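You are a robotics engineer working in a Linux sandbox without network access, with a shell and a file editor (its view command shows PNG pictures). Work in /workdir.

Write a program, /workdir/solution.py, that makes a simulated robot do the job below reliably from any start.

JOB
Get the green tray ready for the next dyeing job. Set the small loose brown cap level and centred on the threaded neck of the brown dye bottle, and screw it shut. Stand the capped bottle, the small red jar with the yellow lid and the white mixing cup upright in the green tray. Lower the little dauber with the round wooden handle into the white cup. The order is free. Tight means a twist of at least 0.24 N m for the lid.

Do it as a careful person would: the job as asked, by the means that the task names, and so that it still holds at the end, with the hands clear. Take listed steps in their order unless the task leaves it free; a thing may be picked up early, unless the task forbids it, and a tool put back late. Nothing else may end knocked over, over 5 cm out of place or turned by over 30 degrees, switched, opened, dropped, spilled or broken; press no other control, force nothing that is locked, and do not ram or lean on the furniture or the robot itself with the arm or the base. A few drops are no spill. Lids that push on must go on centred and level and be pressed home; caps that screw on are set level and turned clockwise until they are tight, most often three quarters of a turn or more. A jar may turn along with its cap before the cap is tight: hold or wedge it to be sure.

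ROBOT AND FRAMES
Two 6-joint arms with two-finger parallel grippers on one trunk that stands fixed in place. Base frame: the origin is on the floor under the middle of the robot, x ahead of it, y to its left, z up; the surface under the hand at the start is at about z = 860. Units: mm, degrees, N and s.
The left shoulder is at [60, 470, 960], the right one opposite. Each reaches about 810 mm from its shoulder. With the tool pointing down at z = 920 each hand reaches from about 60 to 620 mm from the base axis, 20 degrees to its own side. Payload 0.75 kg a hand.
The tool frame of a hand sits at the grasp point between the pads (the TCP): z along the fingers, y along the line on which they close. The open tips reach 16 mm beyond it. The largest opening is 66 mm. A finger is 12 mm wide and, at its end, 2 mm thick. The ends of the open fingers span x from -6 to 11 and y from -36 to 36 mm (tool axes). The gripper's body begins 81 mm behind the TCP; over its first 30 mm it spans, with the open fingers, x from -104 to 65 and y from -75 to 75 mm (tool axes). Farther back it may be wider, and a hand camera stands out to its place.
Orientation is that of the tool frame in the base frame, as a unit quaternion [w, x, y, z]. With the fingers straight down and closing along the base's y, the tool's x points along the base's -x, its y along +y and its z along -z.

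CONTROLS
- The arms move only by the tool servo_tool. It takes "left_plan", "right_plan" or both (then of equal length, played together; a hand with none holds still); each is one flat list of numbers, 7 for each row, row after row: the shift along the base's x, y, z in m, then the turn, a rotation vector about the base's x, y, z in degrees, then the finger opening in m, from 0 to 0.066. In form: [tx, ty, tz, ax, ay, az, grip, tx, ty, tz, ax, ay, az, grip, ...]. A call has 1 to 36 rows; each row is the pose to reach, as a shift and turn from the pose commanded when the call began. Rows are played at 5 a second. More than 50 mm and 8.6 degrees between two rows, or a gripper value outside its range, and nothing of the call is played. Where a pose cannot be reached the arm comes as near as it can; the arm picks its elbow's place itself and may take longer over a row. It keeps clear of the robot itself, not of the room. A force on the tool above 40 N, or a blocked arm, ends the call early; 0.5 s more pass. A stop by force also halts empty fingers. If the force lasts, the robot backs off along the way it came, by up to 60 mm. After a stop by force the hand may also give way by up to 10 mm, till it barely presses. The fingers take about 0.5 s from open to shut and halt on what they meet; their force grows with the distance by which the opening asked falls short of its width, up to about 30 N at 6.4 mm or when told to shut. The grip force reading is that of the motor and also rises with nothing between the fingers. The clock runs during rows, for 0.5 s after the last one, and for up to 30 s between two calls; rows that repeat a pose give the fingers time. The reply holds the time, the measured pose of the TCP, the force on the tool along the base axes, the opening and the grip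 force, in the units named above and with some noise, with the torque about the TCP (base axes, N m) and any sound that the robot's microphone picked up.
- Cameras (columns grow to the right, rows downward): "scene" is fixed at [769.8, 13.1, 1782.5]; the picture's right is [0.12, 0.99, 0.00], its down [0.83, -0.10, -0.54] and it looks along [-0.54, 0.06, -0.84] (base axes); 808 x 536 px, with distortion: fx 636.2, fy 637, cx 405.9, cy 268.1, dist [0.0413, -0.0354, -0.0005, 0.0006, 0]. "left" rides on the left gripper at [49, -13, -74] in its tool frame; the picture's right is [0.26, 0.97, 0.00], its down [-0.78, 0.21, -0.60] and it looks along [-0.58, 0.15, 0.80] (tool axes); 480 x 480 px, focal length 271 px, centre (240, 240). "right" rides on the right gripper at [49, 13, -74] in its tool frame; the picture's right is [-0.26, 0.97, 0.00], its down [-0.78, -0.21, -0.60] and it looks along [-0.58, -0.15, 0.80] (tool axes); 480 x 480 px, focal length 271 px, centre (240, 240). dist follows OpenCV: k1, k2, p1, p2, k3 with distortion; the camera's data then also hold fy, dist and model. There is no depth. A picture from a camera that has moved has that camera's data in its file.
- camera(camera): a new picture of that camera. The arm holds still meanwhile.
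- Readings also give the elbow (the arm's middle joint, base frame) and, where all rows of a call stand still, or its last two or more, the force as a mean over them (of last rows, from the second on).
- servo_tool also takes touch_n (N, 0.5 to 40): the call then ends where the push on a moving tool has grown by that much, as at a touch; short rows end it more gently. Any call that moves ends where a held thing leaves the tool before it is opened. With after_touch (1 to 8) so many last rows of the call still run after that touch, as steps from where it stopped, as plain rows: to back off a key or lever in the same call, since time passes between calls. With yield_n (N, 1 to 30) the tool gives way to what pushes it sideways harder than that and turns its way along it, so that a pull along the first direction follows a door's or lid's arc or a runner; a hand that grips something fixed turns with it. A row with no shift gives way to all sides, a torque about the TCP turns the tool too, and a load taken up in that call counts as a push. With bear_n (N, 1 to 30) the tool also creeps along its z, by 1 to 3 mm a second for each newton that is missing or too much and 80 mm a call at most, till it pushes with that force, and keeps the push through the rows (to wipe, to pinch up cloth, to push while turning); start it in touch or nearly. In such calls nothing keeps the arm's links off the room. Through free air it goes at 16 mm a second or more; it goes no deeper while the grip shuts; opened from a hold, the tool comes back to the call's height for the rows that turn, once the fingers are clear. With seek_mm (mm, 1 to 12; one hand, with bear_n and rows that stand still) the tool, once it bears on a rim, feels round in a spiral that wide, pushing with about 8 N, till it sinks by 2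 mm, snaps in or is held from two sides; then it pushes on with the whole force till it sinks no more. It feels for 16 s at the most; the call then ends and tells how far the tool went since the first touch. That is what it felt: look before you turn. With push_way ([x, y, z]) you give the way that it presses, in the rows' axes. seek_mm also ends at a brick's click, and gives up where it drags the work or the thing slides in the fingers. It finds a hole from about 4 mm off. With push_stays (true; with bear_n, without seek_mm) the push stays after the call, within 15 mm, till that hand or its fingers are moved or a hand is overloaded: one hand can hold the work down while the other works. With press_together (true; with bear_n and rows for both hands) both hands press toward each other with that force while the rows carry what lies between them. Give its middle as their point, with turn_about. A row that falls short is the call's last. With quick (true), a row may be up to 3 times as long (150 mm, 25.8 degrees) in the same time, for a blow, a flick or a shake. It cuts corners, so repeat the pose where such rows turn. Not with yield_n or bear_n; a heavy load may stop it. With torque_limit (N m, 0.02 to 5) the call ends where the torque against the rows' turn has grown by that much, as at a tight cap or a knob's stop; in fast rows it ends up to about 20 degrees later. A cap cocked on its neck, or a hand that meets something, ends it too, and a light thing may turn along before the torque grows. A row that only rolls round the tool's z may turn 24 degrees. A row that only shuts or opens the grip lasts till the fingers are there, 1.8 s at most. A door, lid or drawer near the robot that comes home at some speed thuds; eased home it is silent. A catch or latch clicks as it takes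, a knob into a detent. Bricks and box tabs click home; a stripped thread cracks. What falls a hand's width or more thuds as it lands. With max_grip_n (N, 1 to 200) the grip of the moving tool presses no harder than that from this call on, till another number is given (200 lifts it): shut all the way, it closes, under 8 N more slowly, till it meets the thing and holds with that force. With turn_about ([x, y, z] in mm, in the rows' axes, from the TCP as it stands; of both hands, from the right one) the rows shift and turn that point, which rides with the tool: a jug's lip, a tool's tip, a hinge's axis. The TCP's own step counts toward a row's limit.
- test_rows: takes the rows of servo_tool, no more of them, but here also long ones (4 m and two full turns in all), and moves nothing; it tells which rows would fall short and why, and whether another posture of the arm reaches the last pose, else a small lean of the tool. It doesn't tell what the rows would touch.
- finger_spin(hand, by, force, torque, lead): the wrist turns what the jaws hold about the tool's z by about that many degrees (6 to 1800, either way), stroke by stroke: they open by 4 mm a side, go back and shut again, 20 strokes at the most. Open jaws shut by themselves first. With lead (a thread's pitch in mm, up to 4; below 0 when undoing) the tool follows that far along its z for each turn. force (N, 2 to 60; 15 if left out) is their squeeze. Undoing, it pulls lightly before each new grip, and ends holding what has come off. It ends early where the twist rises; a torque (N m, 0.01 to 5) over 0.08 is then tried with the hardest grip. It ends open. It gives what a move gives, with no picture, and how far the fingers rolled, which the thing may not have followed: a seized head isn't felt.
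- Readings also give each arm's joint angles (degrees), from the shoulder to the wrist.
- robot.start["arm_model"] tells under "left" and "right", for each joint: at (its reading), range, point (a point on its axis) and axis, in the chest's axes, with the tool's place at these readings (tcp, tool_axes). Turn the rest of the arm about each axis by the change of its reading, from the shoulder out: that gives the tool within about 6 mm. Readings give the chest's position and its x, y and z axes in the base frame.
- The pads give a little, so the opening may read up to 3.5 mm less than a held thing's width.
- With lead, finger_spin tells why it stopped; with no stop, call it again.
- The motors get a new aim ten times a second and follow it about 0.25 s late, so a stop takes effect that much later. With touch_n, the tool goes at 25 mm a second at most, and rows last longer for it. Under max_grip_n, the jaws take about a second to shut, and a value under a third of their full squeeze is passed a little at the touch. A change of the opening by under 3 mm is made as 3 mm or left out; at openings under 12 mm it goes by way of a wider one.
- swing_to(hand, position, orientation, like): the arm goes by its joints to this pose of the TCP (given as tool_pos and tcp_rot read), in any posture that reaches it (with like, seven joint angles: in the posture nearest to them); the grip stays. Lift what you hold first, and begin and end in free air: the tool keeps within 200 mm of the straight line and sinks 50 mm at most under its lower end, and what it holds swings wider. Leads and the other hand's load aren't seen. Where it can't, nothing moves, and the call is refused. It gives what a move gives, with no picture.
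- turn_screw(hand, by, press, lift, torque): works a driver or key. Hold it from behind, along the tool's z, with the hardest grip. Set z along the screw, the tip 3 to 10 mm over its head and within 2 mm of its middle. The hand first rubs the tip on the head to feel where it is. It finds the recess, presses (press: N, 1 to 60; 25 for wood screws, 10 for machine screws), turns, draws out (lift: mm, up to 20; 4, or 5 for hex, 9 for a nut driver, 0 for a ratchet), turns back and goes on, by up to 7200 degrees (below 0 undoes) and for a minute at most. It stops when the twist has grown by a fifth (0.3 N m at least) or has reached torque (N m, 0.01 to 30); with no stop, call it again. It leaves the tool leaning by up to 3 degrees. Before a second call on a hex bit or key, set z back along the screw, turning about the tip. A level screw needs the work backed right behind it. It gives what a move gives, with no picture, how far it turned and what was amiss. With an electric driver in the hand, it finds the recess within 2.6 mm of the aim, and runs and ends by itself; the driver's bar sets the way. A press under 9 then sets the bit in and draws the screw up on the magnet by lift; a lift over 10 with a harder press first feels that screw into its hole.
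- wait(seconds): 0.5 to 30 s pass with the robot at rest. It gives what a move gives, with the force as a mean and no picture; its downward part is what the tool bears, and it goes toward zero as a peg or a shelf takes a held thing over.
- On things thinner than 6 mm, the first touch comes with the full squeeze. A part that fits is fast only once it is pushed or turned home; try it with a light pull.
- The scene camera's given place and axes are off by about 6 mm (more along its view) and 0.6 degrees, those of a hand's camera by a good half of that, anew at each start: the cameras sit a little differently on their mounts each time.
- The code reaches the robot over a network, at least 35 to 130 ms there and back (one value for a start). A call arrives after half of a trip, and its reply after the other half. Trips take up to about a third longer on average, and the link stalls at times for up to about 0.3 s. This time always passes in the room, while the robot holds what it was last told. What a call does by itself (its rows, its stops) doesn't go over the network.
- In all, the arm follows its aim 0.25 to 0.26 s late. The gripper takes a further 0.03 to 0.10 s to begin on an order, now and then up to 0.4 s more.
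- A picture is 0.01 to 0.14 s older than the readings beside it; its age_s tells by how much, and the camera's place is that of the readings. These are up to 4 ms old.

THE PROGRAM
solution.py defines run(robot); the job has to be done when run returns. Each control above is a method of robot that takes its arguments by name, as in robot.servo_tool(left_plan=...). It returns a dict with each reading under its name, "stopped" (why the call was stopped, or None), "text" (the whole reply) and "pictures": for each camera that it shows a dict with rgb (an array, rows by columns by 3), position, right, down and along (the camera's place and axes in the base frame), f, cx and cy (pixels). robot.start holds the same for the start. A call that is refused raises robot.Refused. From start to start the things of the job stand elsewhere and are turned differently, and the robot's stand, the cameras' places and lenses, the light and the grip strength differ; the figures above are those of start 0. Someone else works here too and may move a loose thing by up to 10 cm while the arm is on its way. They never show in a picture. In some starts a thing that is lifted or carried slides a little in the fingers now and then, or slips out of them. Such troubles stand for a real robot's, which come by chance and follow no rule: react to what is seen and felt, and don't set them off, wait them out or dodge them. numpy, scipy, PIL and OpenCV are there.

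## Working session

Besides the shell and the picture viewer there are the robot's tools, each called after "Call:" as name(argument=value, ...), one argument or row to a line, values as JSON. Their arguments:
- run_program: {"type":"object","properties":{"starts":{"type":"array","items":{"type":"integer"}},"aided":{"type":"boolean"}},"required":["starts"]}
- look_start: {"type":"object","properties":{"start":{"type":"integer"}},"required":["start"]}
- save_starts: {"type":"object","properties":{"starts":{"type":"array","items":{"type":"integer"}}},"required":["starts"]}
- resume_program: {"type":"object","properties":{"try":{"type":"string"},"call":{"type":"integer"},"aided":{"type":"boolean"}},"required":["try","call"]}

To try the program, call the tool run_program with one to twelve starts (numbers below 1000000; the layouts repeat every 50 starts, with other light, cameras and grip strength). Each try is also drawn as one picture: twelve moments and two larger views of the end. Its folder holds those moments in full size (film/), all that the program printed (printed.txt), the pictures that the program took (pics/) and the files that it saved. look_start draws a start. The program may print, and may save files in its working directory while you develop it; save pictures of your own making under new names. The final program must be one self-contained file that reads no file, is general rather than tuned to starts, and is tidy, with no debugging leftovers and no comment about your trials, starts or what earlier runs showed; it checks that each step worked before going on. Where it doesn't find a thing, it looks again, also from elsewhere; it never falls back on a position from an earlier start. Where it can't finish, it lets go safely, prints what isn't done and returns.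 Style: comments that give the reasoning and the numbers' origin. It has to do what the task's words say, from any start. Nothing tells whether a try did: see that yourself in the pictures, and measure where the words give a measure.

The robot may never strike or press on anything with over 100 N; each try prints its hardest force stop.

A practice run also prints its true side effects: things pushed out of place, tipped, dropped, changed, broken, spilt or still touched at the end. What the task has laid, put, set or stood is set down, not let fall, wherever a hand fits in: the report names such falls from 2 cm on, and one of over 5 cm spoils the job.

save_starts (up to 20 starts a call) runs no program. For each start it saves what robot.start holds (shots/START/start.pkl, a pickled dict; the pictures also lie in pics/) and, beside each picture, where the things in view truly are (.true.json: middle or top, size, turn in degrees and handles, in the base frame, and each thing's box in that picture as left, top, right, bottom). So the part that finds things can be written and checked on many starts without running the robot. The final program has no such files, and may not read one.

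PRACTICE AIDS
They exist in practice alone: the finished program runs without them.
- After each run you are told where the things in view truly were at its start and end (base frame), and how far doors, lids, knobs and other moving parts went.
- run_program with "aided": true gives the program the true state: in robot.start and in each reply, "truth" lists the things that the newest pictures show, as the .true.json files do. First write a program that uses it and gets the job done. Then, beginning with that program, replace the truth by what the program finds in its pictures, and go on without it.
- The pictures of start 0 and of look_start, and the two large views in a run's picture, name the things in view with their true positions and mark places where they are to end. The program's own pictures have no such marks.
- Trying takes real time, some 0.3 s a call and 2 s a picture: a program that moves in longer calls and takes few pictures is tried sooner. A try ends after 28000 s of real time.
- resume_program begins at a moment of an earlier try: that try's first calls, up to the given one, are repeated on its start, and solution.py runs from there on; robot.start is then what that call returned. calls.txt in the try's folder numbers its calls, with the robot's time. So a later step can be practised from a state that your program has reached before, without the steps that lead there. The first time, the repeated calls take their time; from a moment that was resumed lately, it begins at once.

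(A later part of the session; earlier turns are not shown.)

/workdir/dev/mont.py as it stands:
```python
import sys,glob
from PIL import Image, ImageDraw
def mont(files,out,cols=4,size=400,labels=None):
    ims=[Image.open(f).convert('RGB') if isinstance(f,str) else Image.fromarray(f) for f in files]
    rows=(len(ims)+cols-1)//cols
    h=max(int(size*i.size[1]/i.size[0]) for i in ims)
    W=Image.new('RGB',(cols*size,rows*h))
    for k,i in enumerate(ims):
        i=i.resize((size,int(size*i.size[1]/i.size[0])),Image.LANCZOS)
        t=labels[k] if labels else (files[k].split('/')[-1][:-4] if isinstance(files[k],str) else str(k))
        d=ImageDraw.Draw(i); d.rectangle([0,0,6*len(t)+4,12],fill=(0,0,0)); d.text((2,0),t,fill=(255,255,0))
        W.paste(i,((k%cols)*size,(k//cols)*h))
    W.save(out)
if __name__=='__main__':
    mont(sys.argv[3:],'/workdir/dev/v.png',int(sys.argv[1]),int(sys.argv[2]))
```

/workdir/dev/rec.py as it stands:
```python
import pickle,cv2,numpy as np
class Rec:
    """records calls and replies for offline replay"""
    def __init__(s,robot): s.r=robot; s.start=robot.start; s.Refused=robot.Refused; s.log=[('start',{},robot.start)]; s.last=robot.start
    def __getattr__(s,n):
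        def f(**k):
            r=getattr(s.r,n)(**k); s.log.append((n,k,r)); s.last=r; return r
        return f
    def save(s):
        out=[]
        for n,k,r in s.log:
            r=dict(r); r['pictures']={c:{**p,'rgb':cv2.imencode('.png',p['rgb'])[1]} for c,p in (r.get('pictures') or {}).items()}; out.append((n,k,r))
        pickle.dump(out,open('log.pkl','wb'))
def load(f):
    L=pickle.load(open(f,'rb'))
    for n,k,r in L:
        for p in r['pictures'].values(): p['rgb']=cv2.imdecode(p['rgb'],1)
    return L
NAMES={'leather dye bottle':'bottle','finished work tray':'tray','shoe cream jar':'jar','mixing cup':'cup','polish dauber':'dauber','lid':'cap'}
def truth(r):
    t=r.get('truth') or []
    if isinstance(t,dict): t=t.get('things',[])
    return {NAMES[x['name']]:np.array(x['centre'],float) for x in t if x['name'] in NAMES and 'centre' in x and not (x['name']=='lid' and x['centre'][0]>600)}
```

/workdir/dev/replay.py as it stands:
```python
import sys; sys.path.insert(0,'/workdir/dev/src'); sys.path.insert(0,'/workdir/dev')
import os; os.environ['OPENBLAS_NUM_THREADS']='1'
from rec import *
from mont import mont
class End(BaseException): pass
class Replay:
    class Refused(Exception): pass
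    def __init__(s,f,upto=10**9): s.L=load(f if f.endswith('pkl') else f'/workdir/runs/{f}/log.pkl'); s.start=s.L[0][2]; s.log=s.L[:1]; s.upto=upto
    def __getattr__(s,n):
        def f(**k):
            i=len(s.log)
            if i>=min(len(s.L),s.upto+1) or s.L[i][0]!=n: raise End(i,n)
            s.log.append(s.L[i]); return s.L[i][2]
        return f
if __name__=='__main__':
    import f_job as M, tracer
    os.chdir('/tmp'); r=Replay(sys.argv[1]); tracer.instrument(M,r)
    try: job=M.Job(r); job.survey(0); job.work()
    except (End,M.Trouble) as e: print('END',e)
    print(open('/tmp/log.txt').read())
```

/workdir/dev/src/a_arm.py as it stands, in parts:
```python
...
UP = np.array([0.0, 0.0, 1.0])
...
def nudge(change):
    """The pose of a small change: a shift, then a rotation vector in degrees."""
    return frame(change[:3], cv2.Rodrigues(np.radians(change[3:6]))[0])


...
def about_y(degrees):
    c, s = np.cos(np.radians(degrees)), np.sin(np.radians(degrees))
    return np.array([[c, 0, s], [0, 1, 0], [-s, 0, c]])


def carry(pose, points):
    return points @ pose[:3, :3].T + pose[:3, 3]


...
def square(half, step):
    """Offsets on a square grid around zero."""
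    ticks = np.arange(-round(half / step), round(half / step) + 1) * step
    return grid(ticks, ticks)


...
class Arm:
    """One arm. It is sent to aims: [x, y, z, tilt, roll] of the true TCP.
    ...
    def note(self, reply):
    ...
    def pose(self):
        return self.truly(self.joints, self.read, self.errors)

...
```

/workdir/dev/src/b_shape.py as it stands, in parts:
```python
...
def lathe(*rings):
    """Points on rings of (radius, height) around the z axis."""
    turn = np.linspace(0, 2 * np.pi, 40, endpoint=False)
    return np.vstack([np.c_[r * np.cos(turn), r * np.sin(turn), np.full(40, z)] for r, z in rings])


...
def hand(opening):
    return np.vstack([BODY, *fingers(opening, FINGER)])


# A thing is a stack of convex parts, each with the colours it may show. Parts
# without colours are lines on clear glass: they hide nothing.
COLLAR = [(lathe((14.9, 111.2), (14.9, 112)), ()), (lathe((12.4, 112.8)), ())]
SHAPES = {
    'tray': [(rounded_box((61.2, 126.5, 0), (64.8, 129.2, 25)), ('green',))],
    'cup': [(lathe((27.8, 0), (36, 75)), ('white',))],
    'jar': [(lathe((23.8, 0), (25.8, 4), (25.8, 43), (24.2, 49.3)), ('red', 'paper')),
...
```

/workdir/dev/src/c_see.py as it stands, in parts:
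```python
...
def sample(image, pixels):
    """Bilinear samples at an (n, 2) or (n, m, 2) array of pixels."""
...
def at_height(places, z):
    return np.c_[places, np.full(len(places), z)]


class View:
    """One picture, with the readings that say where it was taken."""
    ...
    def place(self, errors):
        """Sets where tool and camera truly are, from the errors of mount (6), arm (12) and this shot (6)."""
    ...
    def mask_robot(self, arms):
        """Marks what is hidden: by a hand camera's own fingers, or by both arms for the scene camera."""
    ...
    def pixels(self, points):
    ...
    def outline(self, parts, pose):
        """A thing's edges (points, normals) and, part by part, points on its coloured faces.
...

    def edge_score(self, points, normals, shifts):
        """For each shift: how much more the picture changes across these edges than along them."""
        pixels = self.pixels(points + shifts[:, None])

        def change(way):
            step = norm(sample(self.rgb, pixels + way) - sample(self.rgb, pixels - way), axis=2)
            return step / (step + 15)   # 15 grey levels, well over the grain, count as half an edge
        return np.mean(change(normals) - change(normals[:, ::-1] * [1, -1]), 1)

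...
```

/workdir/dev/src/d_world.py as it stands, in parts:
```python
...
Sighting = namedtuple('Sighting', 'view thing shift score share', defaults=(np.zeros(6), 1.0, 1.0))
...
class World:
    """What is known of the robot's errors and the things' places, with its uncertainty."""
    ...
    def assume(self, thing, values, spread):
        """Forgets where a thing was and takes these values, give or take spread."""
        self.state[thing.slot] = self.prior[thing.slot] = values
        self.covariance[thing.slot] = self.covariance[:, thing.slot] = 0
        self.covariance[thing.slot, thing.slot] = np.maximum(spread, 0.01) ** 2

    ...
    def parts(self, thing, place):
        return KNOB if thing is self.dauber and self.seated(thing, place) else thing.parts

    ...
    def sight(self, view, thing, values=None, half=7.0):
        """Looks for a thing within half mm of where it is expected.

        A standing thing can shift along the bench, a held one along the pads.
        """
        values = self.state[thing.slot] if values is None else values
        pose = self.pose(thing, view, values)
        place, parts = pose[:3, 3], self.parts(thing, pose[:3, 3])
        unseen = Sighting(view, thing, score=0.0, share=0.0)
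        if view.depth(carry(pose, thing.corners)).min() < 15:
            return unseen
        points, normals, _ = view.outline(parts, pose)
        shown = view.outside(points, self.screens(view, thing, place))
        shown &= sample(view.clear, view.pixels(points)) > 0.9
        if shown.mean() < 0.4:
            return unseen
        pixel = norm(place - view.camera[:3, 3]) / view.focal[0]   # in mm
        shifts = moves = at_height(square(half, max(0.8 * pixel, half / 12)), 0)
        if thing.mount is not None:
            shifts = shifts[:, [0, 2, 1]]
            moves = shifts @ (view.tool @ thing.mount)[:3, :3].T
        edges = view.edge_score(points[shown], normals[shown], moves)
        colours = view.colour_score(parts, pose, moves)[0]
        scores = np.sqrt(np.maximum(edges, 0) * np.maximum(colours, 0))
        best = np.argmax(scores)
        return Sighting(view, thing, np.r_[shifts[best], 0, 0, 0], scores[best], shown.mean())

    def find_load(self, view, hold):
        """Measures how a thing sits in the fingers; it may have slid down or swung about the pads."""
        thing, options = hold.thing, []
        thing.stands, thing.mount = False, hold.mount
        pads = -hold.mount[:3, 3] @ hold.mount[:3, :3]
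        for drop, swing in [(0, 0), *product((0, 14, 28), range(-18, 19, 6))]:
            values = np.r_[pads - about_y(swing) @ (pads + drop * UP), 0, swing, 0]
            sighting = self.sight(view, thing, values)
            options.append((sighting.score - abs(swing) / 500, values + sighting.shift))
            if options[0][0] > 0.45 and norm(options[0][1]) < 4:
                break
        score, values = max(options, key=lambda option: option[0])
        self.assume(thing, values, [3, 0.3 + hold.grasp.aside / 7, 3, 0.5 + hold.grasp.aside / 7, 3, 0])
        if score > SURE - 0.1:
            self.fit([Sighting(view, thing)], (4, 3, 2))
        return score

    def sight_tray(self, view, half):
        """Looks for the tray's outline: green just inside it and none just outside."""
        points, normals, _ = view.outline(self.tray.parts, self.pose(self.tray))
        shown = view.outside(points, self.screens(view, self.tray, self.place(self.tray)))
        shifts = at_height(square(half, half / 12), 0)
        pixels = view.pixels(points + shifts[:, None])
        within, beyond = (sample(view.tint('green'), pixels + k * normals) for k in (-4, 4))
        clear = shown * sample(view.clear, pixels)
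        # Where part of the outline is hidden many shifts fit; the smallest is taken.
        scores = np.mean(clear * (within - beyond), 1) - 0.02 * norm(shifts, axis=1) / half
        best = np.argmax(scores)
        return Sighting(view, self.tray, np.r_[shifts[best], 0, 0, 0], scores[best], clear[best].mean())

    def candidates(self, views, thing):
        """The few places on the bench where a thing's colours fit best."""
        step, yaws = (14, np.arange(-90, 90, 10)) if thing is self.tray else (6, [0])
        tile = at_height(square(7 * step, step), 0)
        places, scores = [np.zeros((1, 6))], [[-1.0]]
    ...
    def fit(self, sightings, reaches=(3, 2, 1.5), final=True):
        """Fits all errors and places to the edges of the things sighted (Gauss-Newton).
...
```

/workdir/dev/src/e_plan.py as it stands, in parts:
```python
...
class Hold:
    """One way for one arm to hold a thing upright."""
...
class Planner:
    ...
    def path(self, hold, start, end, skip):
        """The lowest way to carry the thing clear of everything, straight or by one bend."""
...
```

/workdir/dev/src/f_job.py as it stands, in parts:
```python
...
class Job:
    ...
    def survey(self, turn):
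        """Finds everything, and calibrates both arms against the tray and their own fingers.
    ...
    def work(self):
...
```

Call:
run_program(
  starts=[0,7,5],
  aided=true,
)

```text
start 0: the program ran to its end; ended at 176 s after 87 calls; force stops 0; side effects: none; picture: runs/015_start0/film.png
truly, at the start (base frame, mm): leather dye bottle middle [355.0, 27.0, 924.0], turned -163.0 degrees; finished work tray top [405.0, -159.0, 863.0], turned 90.0 degrees; shoe cream jar middle [382.0, 179.0, 890.0], turned -92.0 degrees; mixing cup middle [264.0, -266.0, 898.0], turned 52.0 degrees; polish dauber middle [293.0, -118.0, 895.0], turned -147.0 degrees; finished work tray middle [405.0, -159.0, 872.0], turned 90.0 degrees; polish tin middle [520.0, -314.0, 872.0], turned -25.0 degrees; polish tin middle [520.0, -229.0, 872.0], turned -61.0 degrees; lid middle [260.0, -59.0, 868.0], turned 90.0 degrees; dusty shoe middle [551.0, 620.0, 902.0], turned -86.0 degrees; buckle drawer middle [385.0, 535.0, 740.0], slid to 0.0 (shut 0.0, open 336.0)
truly, at the end (base frame, mm): leather dye bottle middle [355.0, 27.0, 924.0], turned -163.0 degrees; finished work tray top [405.0, -159.0, 863.0], turned 90.0 degrees; shoe cream jar middle [406.0, -158.0, 894.0], turned -138.0 degrees; mixing cup middle [282.0, -318.0, 898.0], turned 52.0 degrees; polish dauber middle [293.0, -118.0, 895.0], turned -147.0 degrees; finished work tray middle [405.0, -159.0, 872.0], turned 90.0 degrees; lid middle [260.0, -59.0, 868.0], turned 90.0 degrees; polish tin middle [520.0, -314.0, 872.0], turned -25.0 degrees; polish tin middle [520.0, -229.0, 872.0], turned -61.0 degrees; open polish tin middle [530.0, -29.0, 867.0], turned -90.0 degrees; dusty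 shoe middle [551.0, 620.0, 902.0], turned -86.0 degrees; button pack middle [670.0, -279.0, 863.0], turned -91.0 degrees; button pack middle [670.0, -184.0, 863.0], turned -92.0 degrees; ribbon reel middle [680.0, -459.0, 875.0], turned -90.0 degrees; button pack middle [670.0, -89.0, 863.0], turned -91.0 degrees; lid middle [720.0, -364.0, 906.0], turned -90.0 degrees
truly, parts that move: buckle drawer slides from 0 (shut) to 336 (open) mm: 0 at the start, 0 to 0 on the way, 0 at the end; brush drawer slides from 0 (shut) to 336 (open) mm: 0 at the start, 0 to 0 on the way, 0 at the end; polish drawer slides from 0 (shut) to 336 (open) mm: 0 at the start, 0 to 0 on the way, 0 at the end; sealer timer dial turns from 0 (shut) to 180 (open) degrees: 0 at the start, 0 to 0 on the way, 0 at the end
the cup is not seen where it should be

start 7: the program ran to its end; ended at 237 s after 128 calls; force stops 0; side effects: dye bottle/cap is still touched; picture: runs/015_start7/film.png
truly, at the start (base frame, mm): leather dye bottle middle [310.0, 148.0, 924.0], turned 47.0 degrees; finished work tray top [455.0, -48.0, 863.0], turned 90.0 degrees; shoe cream jar middle [370.0, 237.0, 890.0], turned 139.0 degrees; mixing cup middle [429.0, -241.0, 898.0], turned -67.0 degrees; polish dauber middle [300.0, -25.0, 895.0], turned -98.0 degrees; lid middle [310.0, 52.0, 868.0], turned 90.0 degrees; finished work tray middle [455.0, -48.0, 872.0], turned 90.0 degrees; open polish tin middle [580.0, 82.0, 867.0], turned -90.0 degrees; polish tin middle [570.0, -118.0, 872.0], turned -61.0 degrees; polish tin middle [570.0, -203.0, 872.0], turned -25.0 degrees; brush drawer middle [435.0, -253.0, 740.0], slid to 0.0 (shut 0.0, open 336.0); polish drawer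 middle [435.0, 216.0, 740.0], slid to 0.0 (shut 0.0, open 336.0)
truly, at the end (base frame, mm): leather dye bottle middle [310.0, 148.0, 924.0], turned 47.0 degrees; finished work tray top [455.0, -48.0, 863.0], turned 90.0 degrees; shoe cream jar middle [456.0, 32.0, 894.0], turned 129.0 degrees; mixing cup middle [452.0, -132.0, 902.0], turned -56.0 degrees; polish dauber middle [451.0, -131.0, 903.0], turned -118.0 degrees; lid middle [310.0, 314.0, 1039.0], turned 57.0 degrees; finished work tray middle [455.0, -48.0, 872.0], turned 90.0 degrees; polish drawer middle [435.0, 216.0, 740.0], slid to 0.0 (shut 0.0, open 336.0); open polish tin middle [580.0, 82.0, 867.0], turned -90.0 degrees; dye drawer middle [435.0, 216.0, 625.0], slid to 0.0 (shut 0.0, open 336.0); polish tin middle [570.0, -118.0, 872.0], turned -61.0 degrees; polish tin middle [570.0, -203.0, 872.0], turned -25.0 degrees; faded bag flap middle [700.0, 360.0, 862.0], turned -90.0 degrees; button pack middle [720.0, 22.0, 863.0], turned -91.0 degrees
truly, parts that move: brush drawer slides from 0 (shut) to 336 (open) mm: 0 at the start, 0 to 0 on the way, 0 at the end; polish drawer slides from 0 (shut) to 336 (open) mm: 0 at the start, 0 to 0 on the way, 0 at the end; sealer timer dial turns from 0 (shut) to 180 (open) degrees: 0 at the start, 0 to 0 on the way, 0 at the end; sealer arm turns from 0 (shut) to 38 (open) degrees: -0 at the start, -0 to -0 on the way, -0 at the end; dye drawer slides from 0 (shut) to 336 (open) mm: 0 at the start, 0 to 0 on the way, 0 at the end
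the bottle is not seen where it should be

start 5: the program ran to its end; ended at 151 s after 76 calls; force stops 0; side effects: dye cup is still touched; picture: runs/015_start5/film.png
truly, at the start (base frame, mm): leather dye bottle middle [364.0, 177.0, 924.0], turned -110.0 degrees; finished work tray top [505.0, -37.0, 863.0], turned 90.0 degrees; shoe cream jar middle [444.0, 291.0, 890.0], turned -3.0 degrees; mixing cup middle [350.0, -210.0, 898.0], turned -146.0 degrees; polish dauber middle [340.0, 3.0, 895.0], turned 29.0 degrees; lid middle [360.0, 63.0, 868.0], turned 90.0 degrees; finished work tray middle [505.0, -37.0, 872.0], turned 90.0 degrees; polish tin middle [620.0, -107.0, 872.0], turned -61.0 degrees
truly, at the end (base frame, mm): leather dye bottle middle [364.0, 177.0, 924.0], turned -110.0 degrees; finished work tray top [505.0, -37.0, 863.0], turned 90.0 degrees; shoe cream jar middle [505.0, 42.0, 894.0], turned -22.0 degrees; mixing cup middle [396.0, -129.0, 955.0], turned -139.0 degrees; polish dauber middle [340.0, 3.0, 895.0], turned 29.0 degrees; finished work tray middle [505.0, -37.0, 872.0], turned 90.0 degrees; polish tin middle [620.0, -192.0, 872.0], turned -25.0 degrees; polish tin middle [620.0, -107.0, 872.0], turned -61.0 degrees; lid middle [360.0, 63.0, 868.0], turned 90.0 degrees; open polish tin middle [630.0, 93.0, 867.0], turned -90.0 degrees; button pack middle [770.0, -157.0, 863.0], turned -91.0 degrees; button pack middle [770.0, -62.0, 863.0], turned -92.0 degrees; button pack middle [770.0, 33.0, 863.0], turned -91.0 degrees; lid middle [820.0, -242.0, 906.0], turned -90.0 degrees; ribbon reel middle [780.0, -337.0, 875.0], turned -90.0 degrees; rivet tub middle [820.0, -242.0, 884.0],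 turned -90.0 degrees
truly, parts that move: polish drawer slides from 0 (shut) to 336 (open) mm: 0 at the start, 0 to 0 on the way, 0 at the end; dye drawer slides from 0 (shut) to 336 (open) mm: 0 at the start, 0 to 0 on the way, 0 at the end; sealer timer dial turns from 0 (shut) to 180 (open) degrees: 0 at the start, 0 to 0 on the way, 0 at the end; foil stamper switch turns from 0 (shut) to 70 (open) degrees: 0 at the start, 0 to 0 on the way, 0 at the end; sealer arm turns from 0 (shut) to 38 (open) degrees: -0 at the start, -0 to -0 on the way, -0 at the end
the cup is not seen in the hand
```

```bash
cd /workdir; for s in 0 7 5; do echo == $s; grep -v -e settle -e find runs/015_start$s/log.txt | cut -c1-150 | sed 's/array//g; s/np.float64//g'; done
```

```text
== 0
[25] STEP ('jar', 'left', 24, (0, 0), ([270.,  40., 860.]), 3, (905.0000905645858))
[27]   look ('jar', ([384. , 178.1, 860. ]), ([382., 179., 890.]))
[30]   look ('jar', ([384. , 178.1, 860. ]), ([382., 179., 890.]))
[32]   grip left (0,) 50.5 [384.  177.5 892.2  23.9  -0.2]
[34]   load jar 0.37 [-1.2  0.   1.1 -0.1 -0.4  0. ]
[36]   load jar 0.38 [-1.2  0.   1.3 -0.  -0.6  0. ]
[38]   load jar 0.32 [-1.2  0.   1.1  0.  -0.4 -0. ]
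[40]   load jar 0.25 [ 6.4 -0.1 -4.4 -0.2  0.1  0. ]
[42]   load jar 0.23 [ 6.2 -0.1 -3.8 -0.1 -0.3  0. ]
[49]   lower [ 0.5 -1.1  6.7  0.7 -0.1] F [0.5 0.5 3.1]
[50]   grip left (66.0,) 65.7 [268.   44.7 891.5  24.6   0. ]
[52]   look ('jar', ([267.3,  43.6, 860. ]), ([265.,  45., 890.]))
[52] STEP ('jar', 'right', 36, (0, 0), ([ 406.6, -157.8,  863. ]), 12, (985.9993400829587))
[55]   look ('jar', ([267. ,  45.4, 860. ]), ([265.,  45., 890.]))
[58]   look ('jar', ([267. ,  45.4, 860. ]), ([265.,  45., 890.]))
[60]   grip right (0,) 48.7 [267.6  45.3 893.   36.1   0.1]
[62]   load jar 0.28 [-0.4  0.  -0.3  0.3  0.8 -0. ]
[65]   load jar 0.29 [ 0.6 -0.1 -3.6  0.1 -1.7 -0. ]
[67]   load jar 0.31 [ 7.8 -0.1 -4.8  0.3 -5.7  0. ]
[69]   load jar 0.44 [ 0.7 -0.  -3.6  0.1 -1.7 -0. ]
[71]   load jar 0.41 [ 0.8 -0.  -3.6  0.1 -1.8 -0. ]
[79]   lower [ 1.8  0.5 12.4  0.9  0.1] F [ 0.5 -1.7  4.9]
[80]   grip right (66.0,) 65.7 [ 407.3 -157.5  900.    36.8    0.2]
[82]   look ('jar', ([ 407.8, -157.9,  863. ]), ([ 406., -158.,  894.]))
[82] STEP ('cup', 'right', 0, (0, 0), ([ 406.5, -235.9,  863. ]), 2, (967.0002326509186))
[84]   look ('cup', ([ 266.2, -266. ,  860. ]), ([ 264., -266.,  898.]))
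[87] TROUBLE in look the cup is not seen where it should be
== 7
[25] STEP ('jar', 'left', 30, (0, 0), ([454.7,  30.9, 863. ]), 8, (937.9984438655379))
[27]   look ('jar', ([370.3, 234.7, 860. ]), ([370., 237., 890.]))
[30]   look ('jar', ([370.3, 234.7, 860. ]), ([370., 237., 890.]))
[32]   grip left (0,) 49.1 [371.1 235.5 893.2  29.9   0.1]
[34]   load jar 0.41 [ 0.7  0.1 -1.3  0.1 -1.1 -0. ]
[36]   load jar 0.38 [ 0.6  0.1 -1.3  0.1 -0.8 -0. ]
[38]   load jar 0.41 [ 0.7  0.1 -1.4  0.  -1.1 -0. ]
[40]   load jar 0.4 [ 0.5  0.  -1.2  0.  -0.8 -0. ]
[42]   load jar 0.41 [ 0.5  0.  -1.2  0.  -0.8 -0. ]
[44]   load jar 0.36 [-0.2  0.2 -1.2 -0.  -0.9 -0. ]
[46]   load jar 0.42 [ 0.4  0.  -1.2  0.  -1.1 -0. ]
[52]   lower [ 1.  -1.5 12.3  0.6  0.2] F [ 7.2 -7.6  5.6]
[53]   grip left (66.0,) 65.9 [455.5  29.4 897.6  30.6   0.2]
[55]   look ('jar', ([456.4,  29.1, 863. ]), ([456.,  32., 894.]))
[55] STEP ('cup', 'right', 12, (0, 0), ([ 454.7, -125. ,  863. ]), 4, (973.0004519028356))
[58]   look ('cup', ([ 428.5, -241.5,  860. ]), ([ 429., -241.,  898.]))
[61]   look ('cup', ([ 428.5, -241.5,  860. ]), ([ 429., -241.,  898.]))
[64]   grip right (0,) 3.8 [ 443.7 -271.5  922.4   11.9   -0.2]
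[66]   load cup 0.29 [ 5.8  1.3 -8.2  0.1 -4.6 -0. ]
[69]   load cup 0.36 [ 5.3  0.3 -7.1  1.3 -5.2 -0. ]
[71]   load cup 0.35 [  6.6  -0.6 -15.5  -0.6  -4.4   0. ]
[81]   lower [ 1.1 -0.4  0.1  0.5 -0.4] F [-3.5 -2.7  3.8]
[82]   grip right (22,) 21.4 [ 469.8 -154.3  928.6   12.5   -0.3]
[84]   look ('cup', ([ 453.8, -130.1,  863. ]), ([ 454., -131.,  902.]))
[84] STEP ('dauber', 'right', 12, (0, 0), ([ 453.8, -130.1,  870. ]), 6, (1023.0004962431734))
[86]   look ('dauber', ([299.5, -24.9, 860. ]), ([300., -25., 895.]))
[89]   look ('dauber', ([299.5, -24.9, 860. ]), ([300., -25., 895.]))
[91]   grip right (0,) 19.3 [300.2 -25.5 923.2  12.    0. ]
[93]   load dauber 0.5 [ 0.9  0.1 -2.3  0.1  1.1  0. ]
[96]   load dauber 0.51 [ 0.3  0.2 -0.4  0.1 -0.9  0. ]
[98]   load dauber 0.56 [ 0.7  0.1 -1.6  0.2  0.4  0. ]
[100]   load dauber 0.55 [ 0.5  0.2 -0.8  0.1 -0.4  0. ]
[102]   load dauber 0.52 [ 0.3  0.2 -0.4  0.2 -0.8  0. ]
[109]   lower [-0.1  0.7 10.1  0.3 -0.1] F [-8.5 -6.6 -1.4]
[110]   grip right (32,) 31.3 [ 453.2 -129.8  931.8   12.2   -0.1]
[112]   look ('dauber', ([ 450.8, -131.5,  870. ]), ([ 451., -131.,  903.]))
[112] STEP ('left', -60)
[115]   look ('cap', ([310.5,  50.8, 860. ]), ([310.,  52., 868.]))
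[118]   look ('cap', ([310.5,  50.8, 860. ]), ([310.,  52., 868.]))
[121]   grip left (0,) 28.6 [310.5  49.5 878.5   0.2 -60.3]
[125]   look ('bottle', ([309. , 148.8, 860. ]), ([310., 148., 924.]))
[128] TROUBLE in look the bottle is not seen where it should be
== 5
[25] STEP ('jar', 'left', 36, (0, 0), ([506.5,  39.6, 863. ]), 9, (937.9981471216723))
[27]   look ('jar', ([446.9, 286.8, 860. ]), ([444., 291., 890.]))
[31]   look ('jar', ([446.9, 286.8, 860. ]), ([444., 291., 890.]))
[35]   grip left (0,) 50.7 [447.4 286.6 893.6  36.1  -0.3]
[37]   load jar 0.38 [-0.2  0.3 -1.3  0.3 -1.7 -0. ]
[39]   load jar 0.37 [ 0.   0.2 -1.5  0.2 -1.5 -0. ]
[41]   load jar 0.38 [ 0.   0.3 -1.5  0.2 -1.6 -0. ]
[43]   load jar 0.4 [-1.5 -0.  -0.8  0.3  1.1 -0. ]
[45]   load jar 0.39 [ 0.2 -0.  -1.5  0.3 -1.6  0. ]
[47]   load jar 0.36 [ 1.   0.2 -3.5 -0.1  0.8 -0. ]
[49]   load jar 0.45 [-1.5 -0.  -0.8  0.3  1.1 -0. ]
[57]   lower [ 0.3 -2.3 12.6  0.4  0.3] F [-5.7  5.3  0.1]
[58]   grip left (66.0,) 65.5 [508.   37.1 896.7  36.2   0.5]
[60]   look ('jar', ([507.3,  36.5, 863. ]), ([505.,  42., 894.]))
[60] STEP ('cup', 'right', 24, (0, 0), ([ 506.2, -116.4,  863. ]), 4, (967.0008938815309))
[63]   look ('cup', ([ 351. , -213.2,  860. ]), ([ 350., -210.,  898.]))
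[66]   look ('cup', ([ 351. , -213.2,  860. ]), ([ 350., -210.,  898.]))
[69]   grip right (0,) 3.6 [ 371.5 -239.1  923.    24.1   -0.1]
[71]   load cup 0.3 [  5.8  -1.8 -23.9  -1.5  -1.9  -0. ]
[74]   load cup 0.29 [  6.4   1.  -16.2   1.7  -4.1  -0. ]
[76]   load cup 0.19 [  4.1   0.  -21.    0.    0.    0. ]
```

```bash
cd /workdir/dev; cat > loads.py <<'E'
"""collect in-hand views from logs by replay"""
from replay import *
import f_job as M, tracer, pickle, copy
from f_job import *
def collect(name):
    os.chdir('/tmp'); r=Replay(name); out=[]
    old=World.find_load
    def fl(W,v,h):
        s=old(W,v,h); th=h.thing; im=np.uint8(v.rgb).copy()
        for vals,col in ((np.zeros(6),(0,255,0)),(W.state[th.slot],(255,0,255))):
            for u in v.pixels(v.outline(th.parts,W.pose(th,v,vals))[0]): cv2.circle(im,(int(u[0]),int(u[1])),1,col,-1)
        out.append((name[4:]+' %d %.2f'%(len(r.log)-1,s),im)); return s
    World.find_load=fl
    try: job=Job(r); job.survey(0); job.work()
    except (End,Trouble) as e: pass
    World.find_load=old
    return out
if __name__=='__main__':
    o=[x for n in sys.argv[1:] for x in collect(n)]; pickle.dump(o,open('/tmp/o.pkl','wb')); print([(i,x[0]) for i,x in enumerate(o)])
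E
python3 loads.py 015_start0 015_start7 015_start5; python3 -c "
import pickle; from mont import mont
o=pickle.load(open('/tmp/o.pkl','rb')); s=[o[i] for i in (0,3,7,8,17,19,20,32,34,29,30,22)]
mont([x[1] for x in s],'v.png',4,400,[x[0] for x in s])"
```

```text
[(0, 'start0 34 0.37'), (1, 'start0 36 0.38'), (2, 'start0 38 0.32'), (3, 'start0 40 0.25'), (4, 'start0 42 0.23'), (5, 'start0 62 0.28'), (6, 'start0 65 0.29'), (7, 'start0 67 0.31'), (8, 'start0 69 0.44'), (9, 'start0 71 0.41'), (10, 'start7 34 0.41'), (11, 'start7 36 0.38'), (12, 'start7 38 0.41'), (13, 'start7 40 0.40'), (14, 'start7 42 0.41'), (15, 'start7 44 0.36'), (16, 'start7 46 0.42'), (17, 'start7 66 0.29'), (18, 'start7 69 0.36'), (19, 'start7 71 0.35'), (20, 'start7 93 0.50'), (21, 'start7 96 0.51'), (22, 'start7 98 0.56'), (23, 'start7 100 0.55'), (24, 'start7 102 0.52'), (25, 'start5 37 0.38'), (26, 'start5 39 0.37'), (27, 'start5 41 0.38'), (28, 'start5 43 0.40'), (29, 'start5 45 0.39'), (30, 'start5 47 0.36'), (31, 'start5 49 0.45'), (32, 'start5 71 0.30'), (33, 'start5 74 0.29'), (34, 'start5 76 0.19')]
```

View /workdir/dev/v.png

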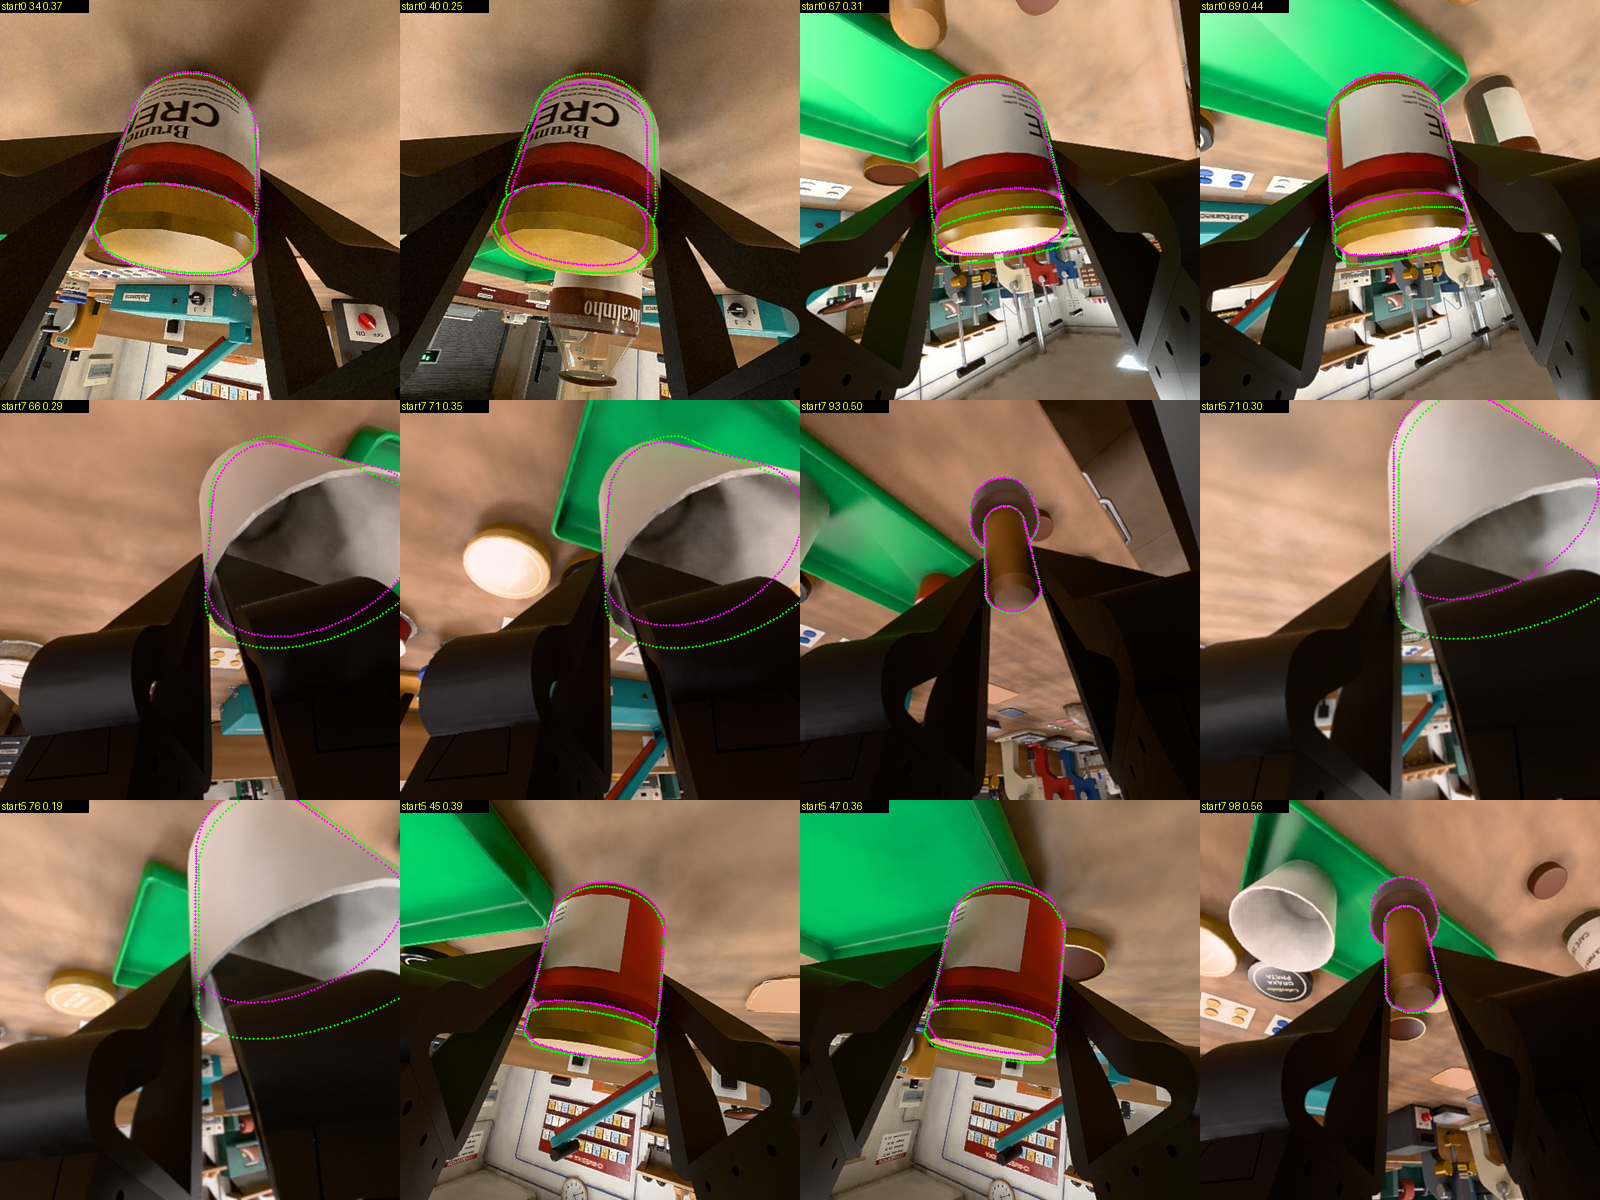

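```bash
cd /workdir/dev; cat > loads.py <<'E'
"""collect in-hand cases from logs by replay"""
from replay import *
import f_job as M, tracer, pickle, copy
from f_job import *
def collect(name):
    os.chdir('/tmp'); r=Replay(name); out=[]
    old=World.find_load
    def fl(W,v,h):
        out.append(dict(run=name,call=len(r.log)-1,thing=h.thing.name,side=h.arm.side,tilt=h.tilt,hand=int(np.sign(h.mount[1,3])) or 1,state=W.state.copy(),cov=W.covariance.copy())); return old(W,v,h)
    World.find_load=fl
    try: job=Job(r); job.survey(0); job.work()
    except (End,Trouble) as e: pass
    World.find_load=old
    pickle.dump(out,open(f'/workdir/runs/{name}/loads.pkl','wb'))
for n in sys.argv[1:]: collect(n)
E
python3 loads.py 015_start0 015_start7 015_start5
cat > ed.py <<'E'
def edit(p,*pairs):
    p='/workdir/dev/'+p; s=open(p).read()
    for a,b in pairs:
        assert s.count(a)>=1,(p,a)
        s=s.replace(a,b)
    open(p,'w').write(s)
def span(p,a,b,new):
    p='/workdir/dev/'+p; s=open(p).read(); i=s.index(a); j=s.index(b,i) if b else len(s)
    open(p,'w').write(s[:i]+new+s[j:])
E
python3 - <<'E'
import sys; sys.path.insert(0,'/workdir/dev')
from ed import *
edit('src/b_shape.py',("(36, 75)), ('white',))],","(36, 75)), ('white',)), (lathe((33.5, 75.1)), ())],"),
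 ("Parts\n# without colours are lines on clear glass: they hide nothing.","Parts\n# without colours are mere lines, on a rim or on clear glass: they hide nothing."))
edit('src/d_world.py',
 ("""expected.

        A standing thing can shift along the bench, a held one along the pads.
        \"\"\"""","expected.\"\"\""),
 ("pose = self.pose(thing, view, values)\n        place, parts = pose[:3, 3], self.parts(thing, pose[:3, 3])","pose, place, parts = nudge(values), values[:3], self.parts(thing, values[:3])"),
 ("""        shifts = moves = at_height(square(half, max(0.8 * pixel, half / 12)), 0)
        if thing.mount is not None:
            shifts = shifts[:, [0, 2, 1]]
            moves = shifts @ (view.tool @ thing.mount)[:3, :3].T
""","""        shifts = at_height(square(half, max(0.8 * pixel, half / 12)), 0)
"""),("normals[shown], moves)","normals[shown], shifts)"),("(parts, pose, moves)","(parts, pose, shifts)"))
span('src/d_world.py',"    def find_load(self","    def sight_tray",'''    def find_load(self, view, hold):
        """Measures how a thing sits in the fingers; it may have slid down or swung about the pads.

        Colours are no help this close, in the hand's shadow: edges alone decide.
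        """
        thing, options = hold.thing, []
        last, pads = self.state[thing.slot], -hold.mount[:3, 3] @ hold.mount[:3, :3]
        shifts = at_height(square(6, 0.75), 0)[:, [0, 2, 1]]
        moves = shifts @ (view.tool @ hold.mount)[:3, :3].T
        for drop, swing in [(0, 0), *product((0, 12, 24), range(-18, 19, 3))]:
            values = np.r_[pads + about_y(swing) @ (last[:3] - pads - drop * UP), last[3:] + [0, swing, 0]]
            points, normals, _ = view.outline(thing.parts, self.pose(thing, view, values))
            shown = sample(view.clear, view.pixels(points)) > 0.9
            scores = view.edge_score(points[shown], normals[shown], moves, 2) * min(1, shown.sum() / 60)
            # A large change has to be borne out better than a small one.
            scores -= 0.002 * (norm(values[:3] + shifts - last[:3], axis=1) + abs(swing))
            options.append((scores.max(), values + np.r_[shifts[scores.argmax()], 0, 0, 0]))
            if len(options) == 1 and scores[len(shifts) // 2] > 0.8 * hold.score:
                break
        hold.score, values = max(options, key=lambda option: option[0])
        give = hold.grasp.aside / 10    # a pinched wall can also tip sideways
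        self.assume(thing, values, [2, 0.3 + give, 2, 0.5 + give, 2, 0])
        self.fit([Sighting(view, thing)], (5, 3, 2))
        hold.foot = carry(hold.mount, self.place(thing))

    def pick_up(self, hold):
        """From now on the thing's place counts from the hand. The cup hangs along its 6 degree taper."""
        thing = hold.thing
        pads = -hold.mount[:3, 3] @ hold.mount[:3, :3]
        lean = np.array([0, 0, 0, -6.2 * pads[1] / max(hold.grasp.aside, 1), 0, 0]) * -1
        self.assume(thing, lean + np.r_[pads - carry(nudge(lean), pads), 0, 0, 0], np.ones(6))
        thing.stands, thing.mount = False, hold.mount

''')
edit('src/c_see.py',("def edge_score(self, points, normals, shifts):","def edge_score(self, points, normals, shifts, blur=1):"),
 ("pixels + way) - sample(self.rgb, pixels - way)","pixels + blur * way) - sample(self.rgb, pixels - blur * way)"),
 ("return np.mean(change(normals) - change(normals[:, ::-1] * [1, -1]), 1)","return np.sum(change(normals) - change(normals[:, ::-1] * [1, -1]), 1) / max(len(points), 1)"))
edit('src/e_plan.py',("carried\n","carried\n        self.score = np.inf             # how well its edges fitted then\n"))
E
cat > loadtest.py <<'E'
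from replay import *
from f_job import *
import pickle,time
np.set_printoptions(precision=1,suppress=True,linewidth=200)
out=[]
for name in sys.argv[1:]:
    r=Replay(name); arms={s:Arm(r,s) for s in('left','right')}; W=World(list(arms.values())); key=None
    for c in pickle.load(open(f'/workdir/runs/{name}/loads.pkl','rb')):
        a=arms[c['side']]; a.note([x[2] for x in r.L[:c['call']] if a.side+'_plan' in x[1]][-1]); th=getattr(W,c['thing'])
        if key!=(c['thing'],c['side'],c['tilt']):
            key=(c['thing'],c['side'],c['tilt']); W.state=c['state'].copy(); W.prior=W.state.copy(); W.covariance=c['cov']; h=Hold(a,th,c['tilt'],c['hand']); W.pick_up(h)
        v=View(r.L[c['call']][2]['pictures'][a.side],a); v.place(np.r_[W.state[W.slots[a.side]],np.zeros(6)]); v.mask_robot([]); v0=W.state[th.slot]; t=time.time()
        W.find_load(v,h); im=np.uint8(v.rgb).copy()
        for vals,col in ((v0,(0,255,0)),(W.state[th.slot],(255,0,255))):
            for u in v.pixels(v.outline(th.parts,W.pose(th,v,vals))[0]): cv2.circle(im,(int(u[0]),int(u[1])),1,col,-1)
        print(len(out),name[4:],c['call'],th.name,'%.2f'%h.score,W.state[th.slot][:5],'%.1fs'%(time.time()-t)); out.append((name[4:]+' %d'%c['call'],im))
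pickle.dump(out,open('/tmp/o.pkl','wb'))
E
cat > pick.py <<'E'
import pickle,sys; from mont import mont
o=pickle.load(open('/tmp/o.pkl','rb')); s=[o[int(i)] for i in sys.argv[1:]]
mont([x[1] for x in s],'/workdir/dev/v.png',4,400,[x[0] for x in s])
E
python3 loadtest.py 015_start0 015_start7 015_start5; python3 pick.py 17 19 32 34
```

```text
0 start0 34 jar 0.37 [-1.2  0.   1.1 -0.1 -0.4] 0.4s
1 start0 36 jar 0.35 [-1.1  0.1  1.1 -0.1 -0.5] 0.4s
2 start0 38 jar 0.37 [-1.1  0.   1.  -0.1 -0.4] 0.1s
3 start0 40 jar 0.37 [-1.1  0.   1.  -0.1 -0.4] 0.1s
4 start0 42 jar 0.39 [-1.2  0.   1.  -0.1 -0.4] 0.1s
5 start0 62 jar 0.41 [-0.4  0.  -0.3  0.3  0.8] 0.3s
6 start0 65 jar 0.38 [ 6.4  0.  -4.3  0.3 -3.4] 0.3s
7 start0 67 jar 0.41 [ 1.7 -0.1 -4.   0.3 -3.8] 0.1s
8 start0 69 jar 0.44 [ 1.8 -0.3 -4.1  0.1 -3.8] 0.1s
9 start0 71 jar 0.45 [ 1.9 -0.4 -4.1  0.1 -3.8] 0.1s
10 start7 34 jar 0.41 [ 0.6  0.1 -1.3  0.1 -1.1] 0.3s
11 start7 36 jar 0.41 [ 0.7  0.1 -1.4  0.2 -1.1] 0.1s
12 start7 38 jar 0.40 [ 0.7  0.2 -1.4  0.2 -1.1] 0.1s
13 start7 40 jar 0.41 [ 0.8  0.1 -1.4  0.2 -1.2] 0.1s
14 start7 42 jar 0.41 [ 0.8  0.1 -1.4  0.2 -1.2] 0.1s
15 start7 44 jar 0.40 [ 0.7  0.1 -1.4  0.2 -1.1] 0.1s
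16 start7 46 jar 0.42 [ 0.9  0.1 -1.4  0.2 -1.2] 0.1s
17 start7 66 cup 0.39 [ 1.2 -6.7 -3.4 -5.4 -2.8] 0.3s
18 start7 69 cup 0.46 [ 1.2 -6.8 -3.2 -5.3 -2.9] 0.1s
19 start7 71 cup 0.47 [ 1.2 -6.9 -3.4 -5.4 -2.8] 0.1s
20 start7 93 dauber 0.44 [ 0.8  0.1 -2.   0.1  0.8] 0.3s
21 start7 96 dauber 0.42 [ 0.7  0.2 -1.8  0.2  0.5] 0.1s
22 start7 98 dauber 0.41 [ 0.6  0.2 -1.5  0.3  0.3] 0.1s
23 start7 100 dauber 0.40 [ 0.5  0.3 -0.8  0.3 -0.4] 0.1s
24 start7 102 dauber 0.43 [ 0.3  0.4 -0.4  0.3 -0.8] 0.1s
25 start5 37 jar 0.40 [-0.1  0.3 -1.3  0.3 -1.7] 0.3s
26 start5 39 jar 0.45 [ 0.   0.4 -1.5  0.4 -1.6] 0.1s
27 start5 41 jar 0.45 [ 0.1  0.5 -1.5  0.5 -1.6] 0.1s
28 start5 43 jar 0.46 [ 0.   0.5 -1.5  0.7 -1.5] 0.1s
29 start5 45 jar 0.44 [ 0.1  0.6 -1.5  0.7 -1.5] 0.1s
30 start5 47 jar 0.43 [ 0.   0.6 -1.5  0.8 -1.5] 0.3s
31 start5 49 jar 0.45 [ 0.1  0.6 -1.6  0.9 -1.5] 0.1s
32 start5 71 cup 0.38 [-0.  -5.1 -5.  -3.3 -0.8] 0.3s
33 start5 74 cup 0.46 [-0.  -5.2 -3.9 -2.9 -1.3] 0.1s
34 start5 76 cup 0.46 [ 0.1 -5.3 -4.  -3.  -1.3] 0.1s
```

View /workdir/dev/v.png

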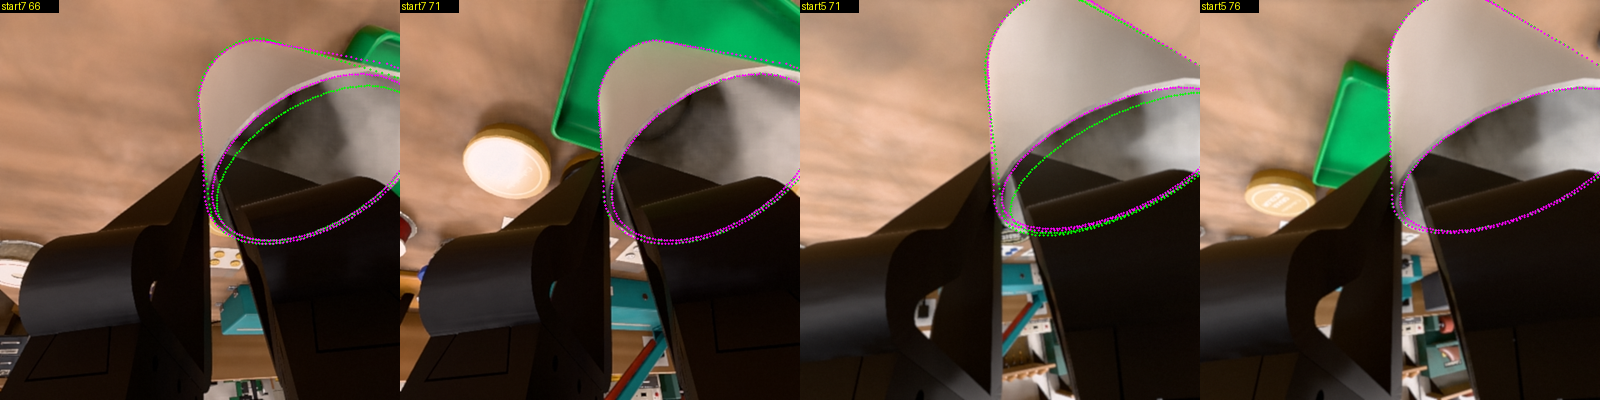

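```bash
cd /workdir; python3 -c "
s=eval(open('runs/015_start7/sights.txt').read()); print([x for x in s if x[0]>=112])
import collections
for r in '0 7 5'.split():
    s=eval(open('runs/015_start%s/sights.txt'%r).read()); print([x for x in s if x[0]>25 and x[3]<.33 and x[4]>.5])"; python3 dev/mont.py 3 400 $(ls runs/015_start7/pics/*.png | tail -3)
```

```text
[(112, 'right', 'dauber', 0.51, 1.0), (115, 'left', 'cap', 0.63, 1.0), (116, 'scene', 'cup', 0.54, 1.0), (116, 'left', 'jar', 0.48, 1.0), (116, 'scene', 'jar', 0.61, 1.0), (116, 'left', 'bottle', 0.56, 0.42), (116, 'scene', 'bottle', 0.5, 1.0), (116, 'scene', 'dauber', 0.39, 1.0), (116, 'left', 'cap', 0.63, 1.0), (116, 'scene', 'cap', 0.59, 0.79), (118, 'left', 'cap', 0.62, 1.0), (125, 'right', 'bottle', 0.36, 0.67), (126, 'scene', 'cup', 0.53, 1.0), (126, 'scene', 'jar', 0.58, 1.0), (126, 'right', 'bottle', 0.37, 0.67), (126, 'scene', 'dauber', 0.4, 1.0), (128, 'right', 'bottle', 0.33, 0.65)]
[(87, 'right', 'cup', 0.05, 0.76)]
[]
[]
```

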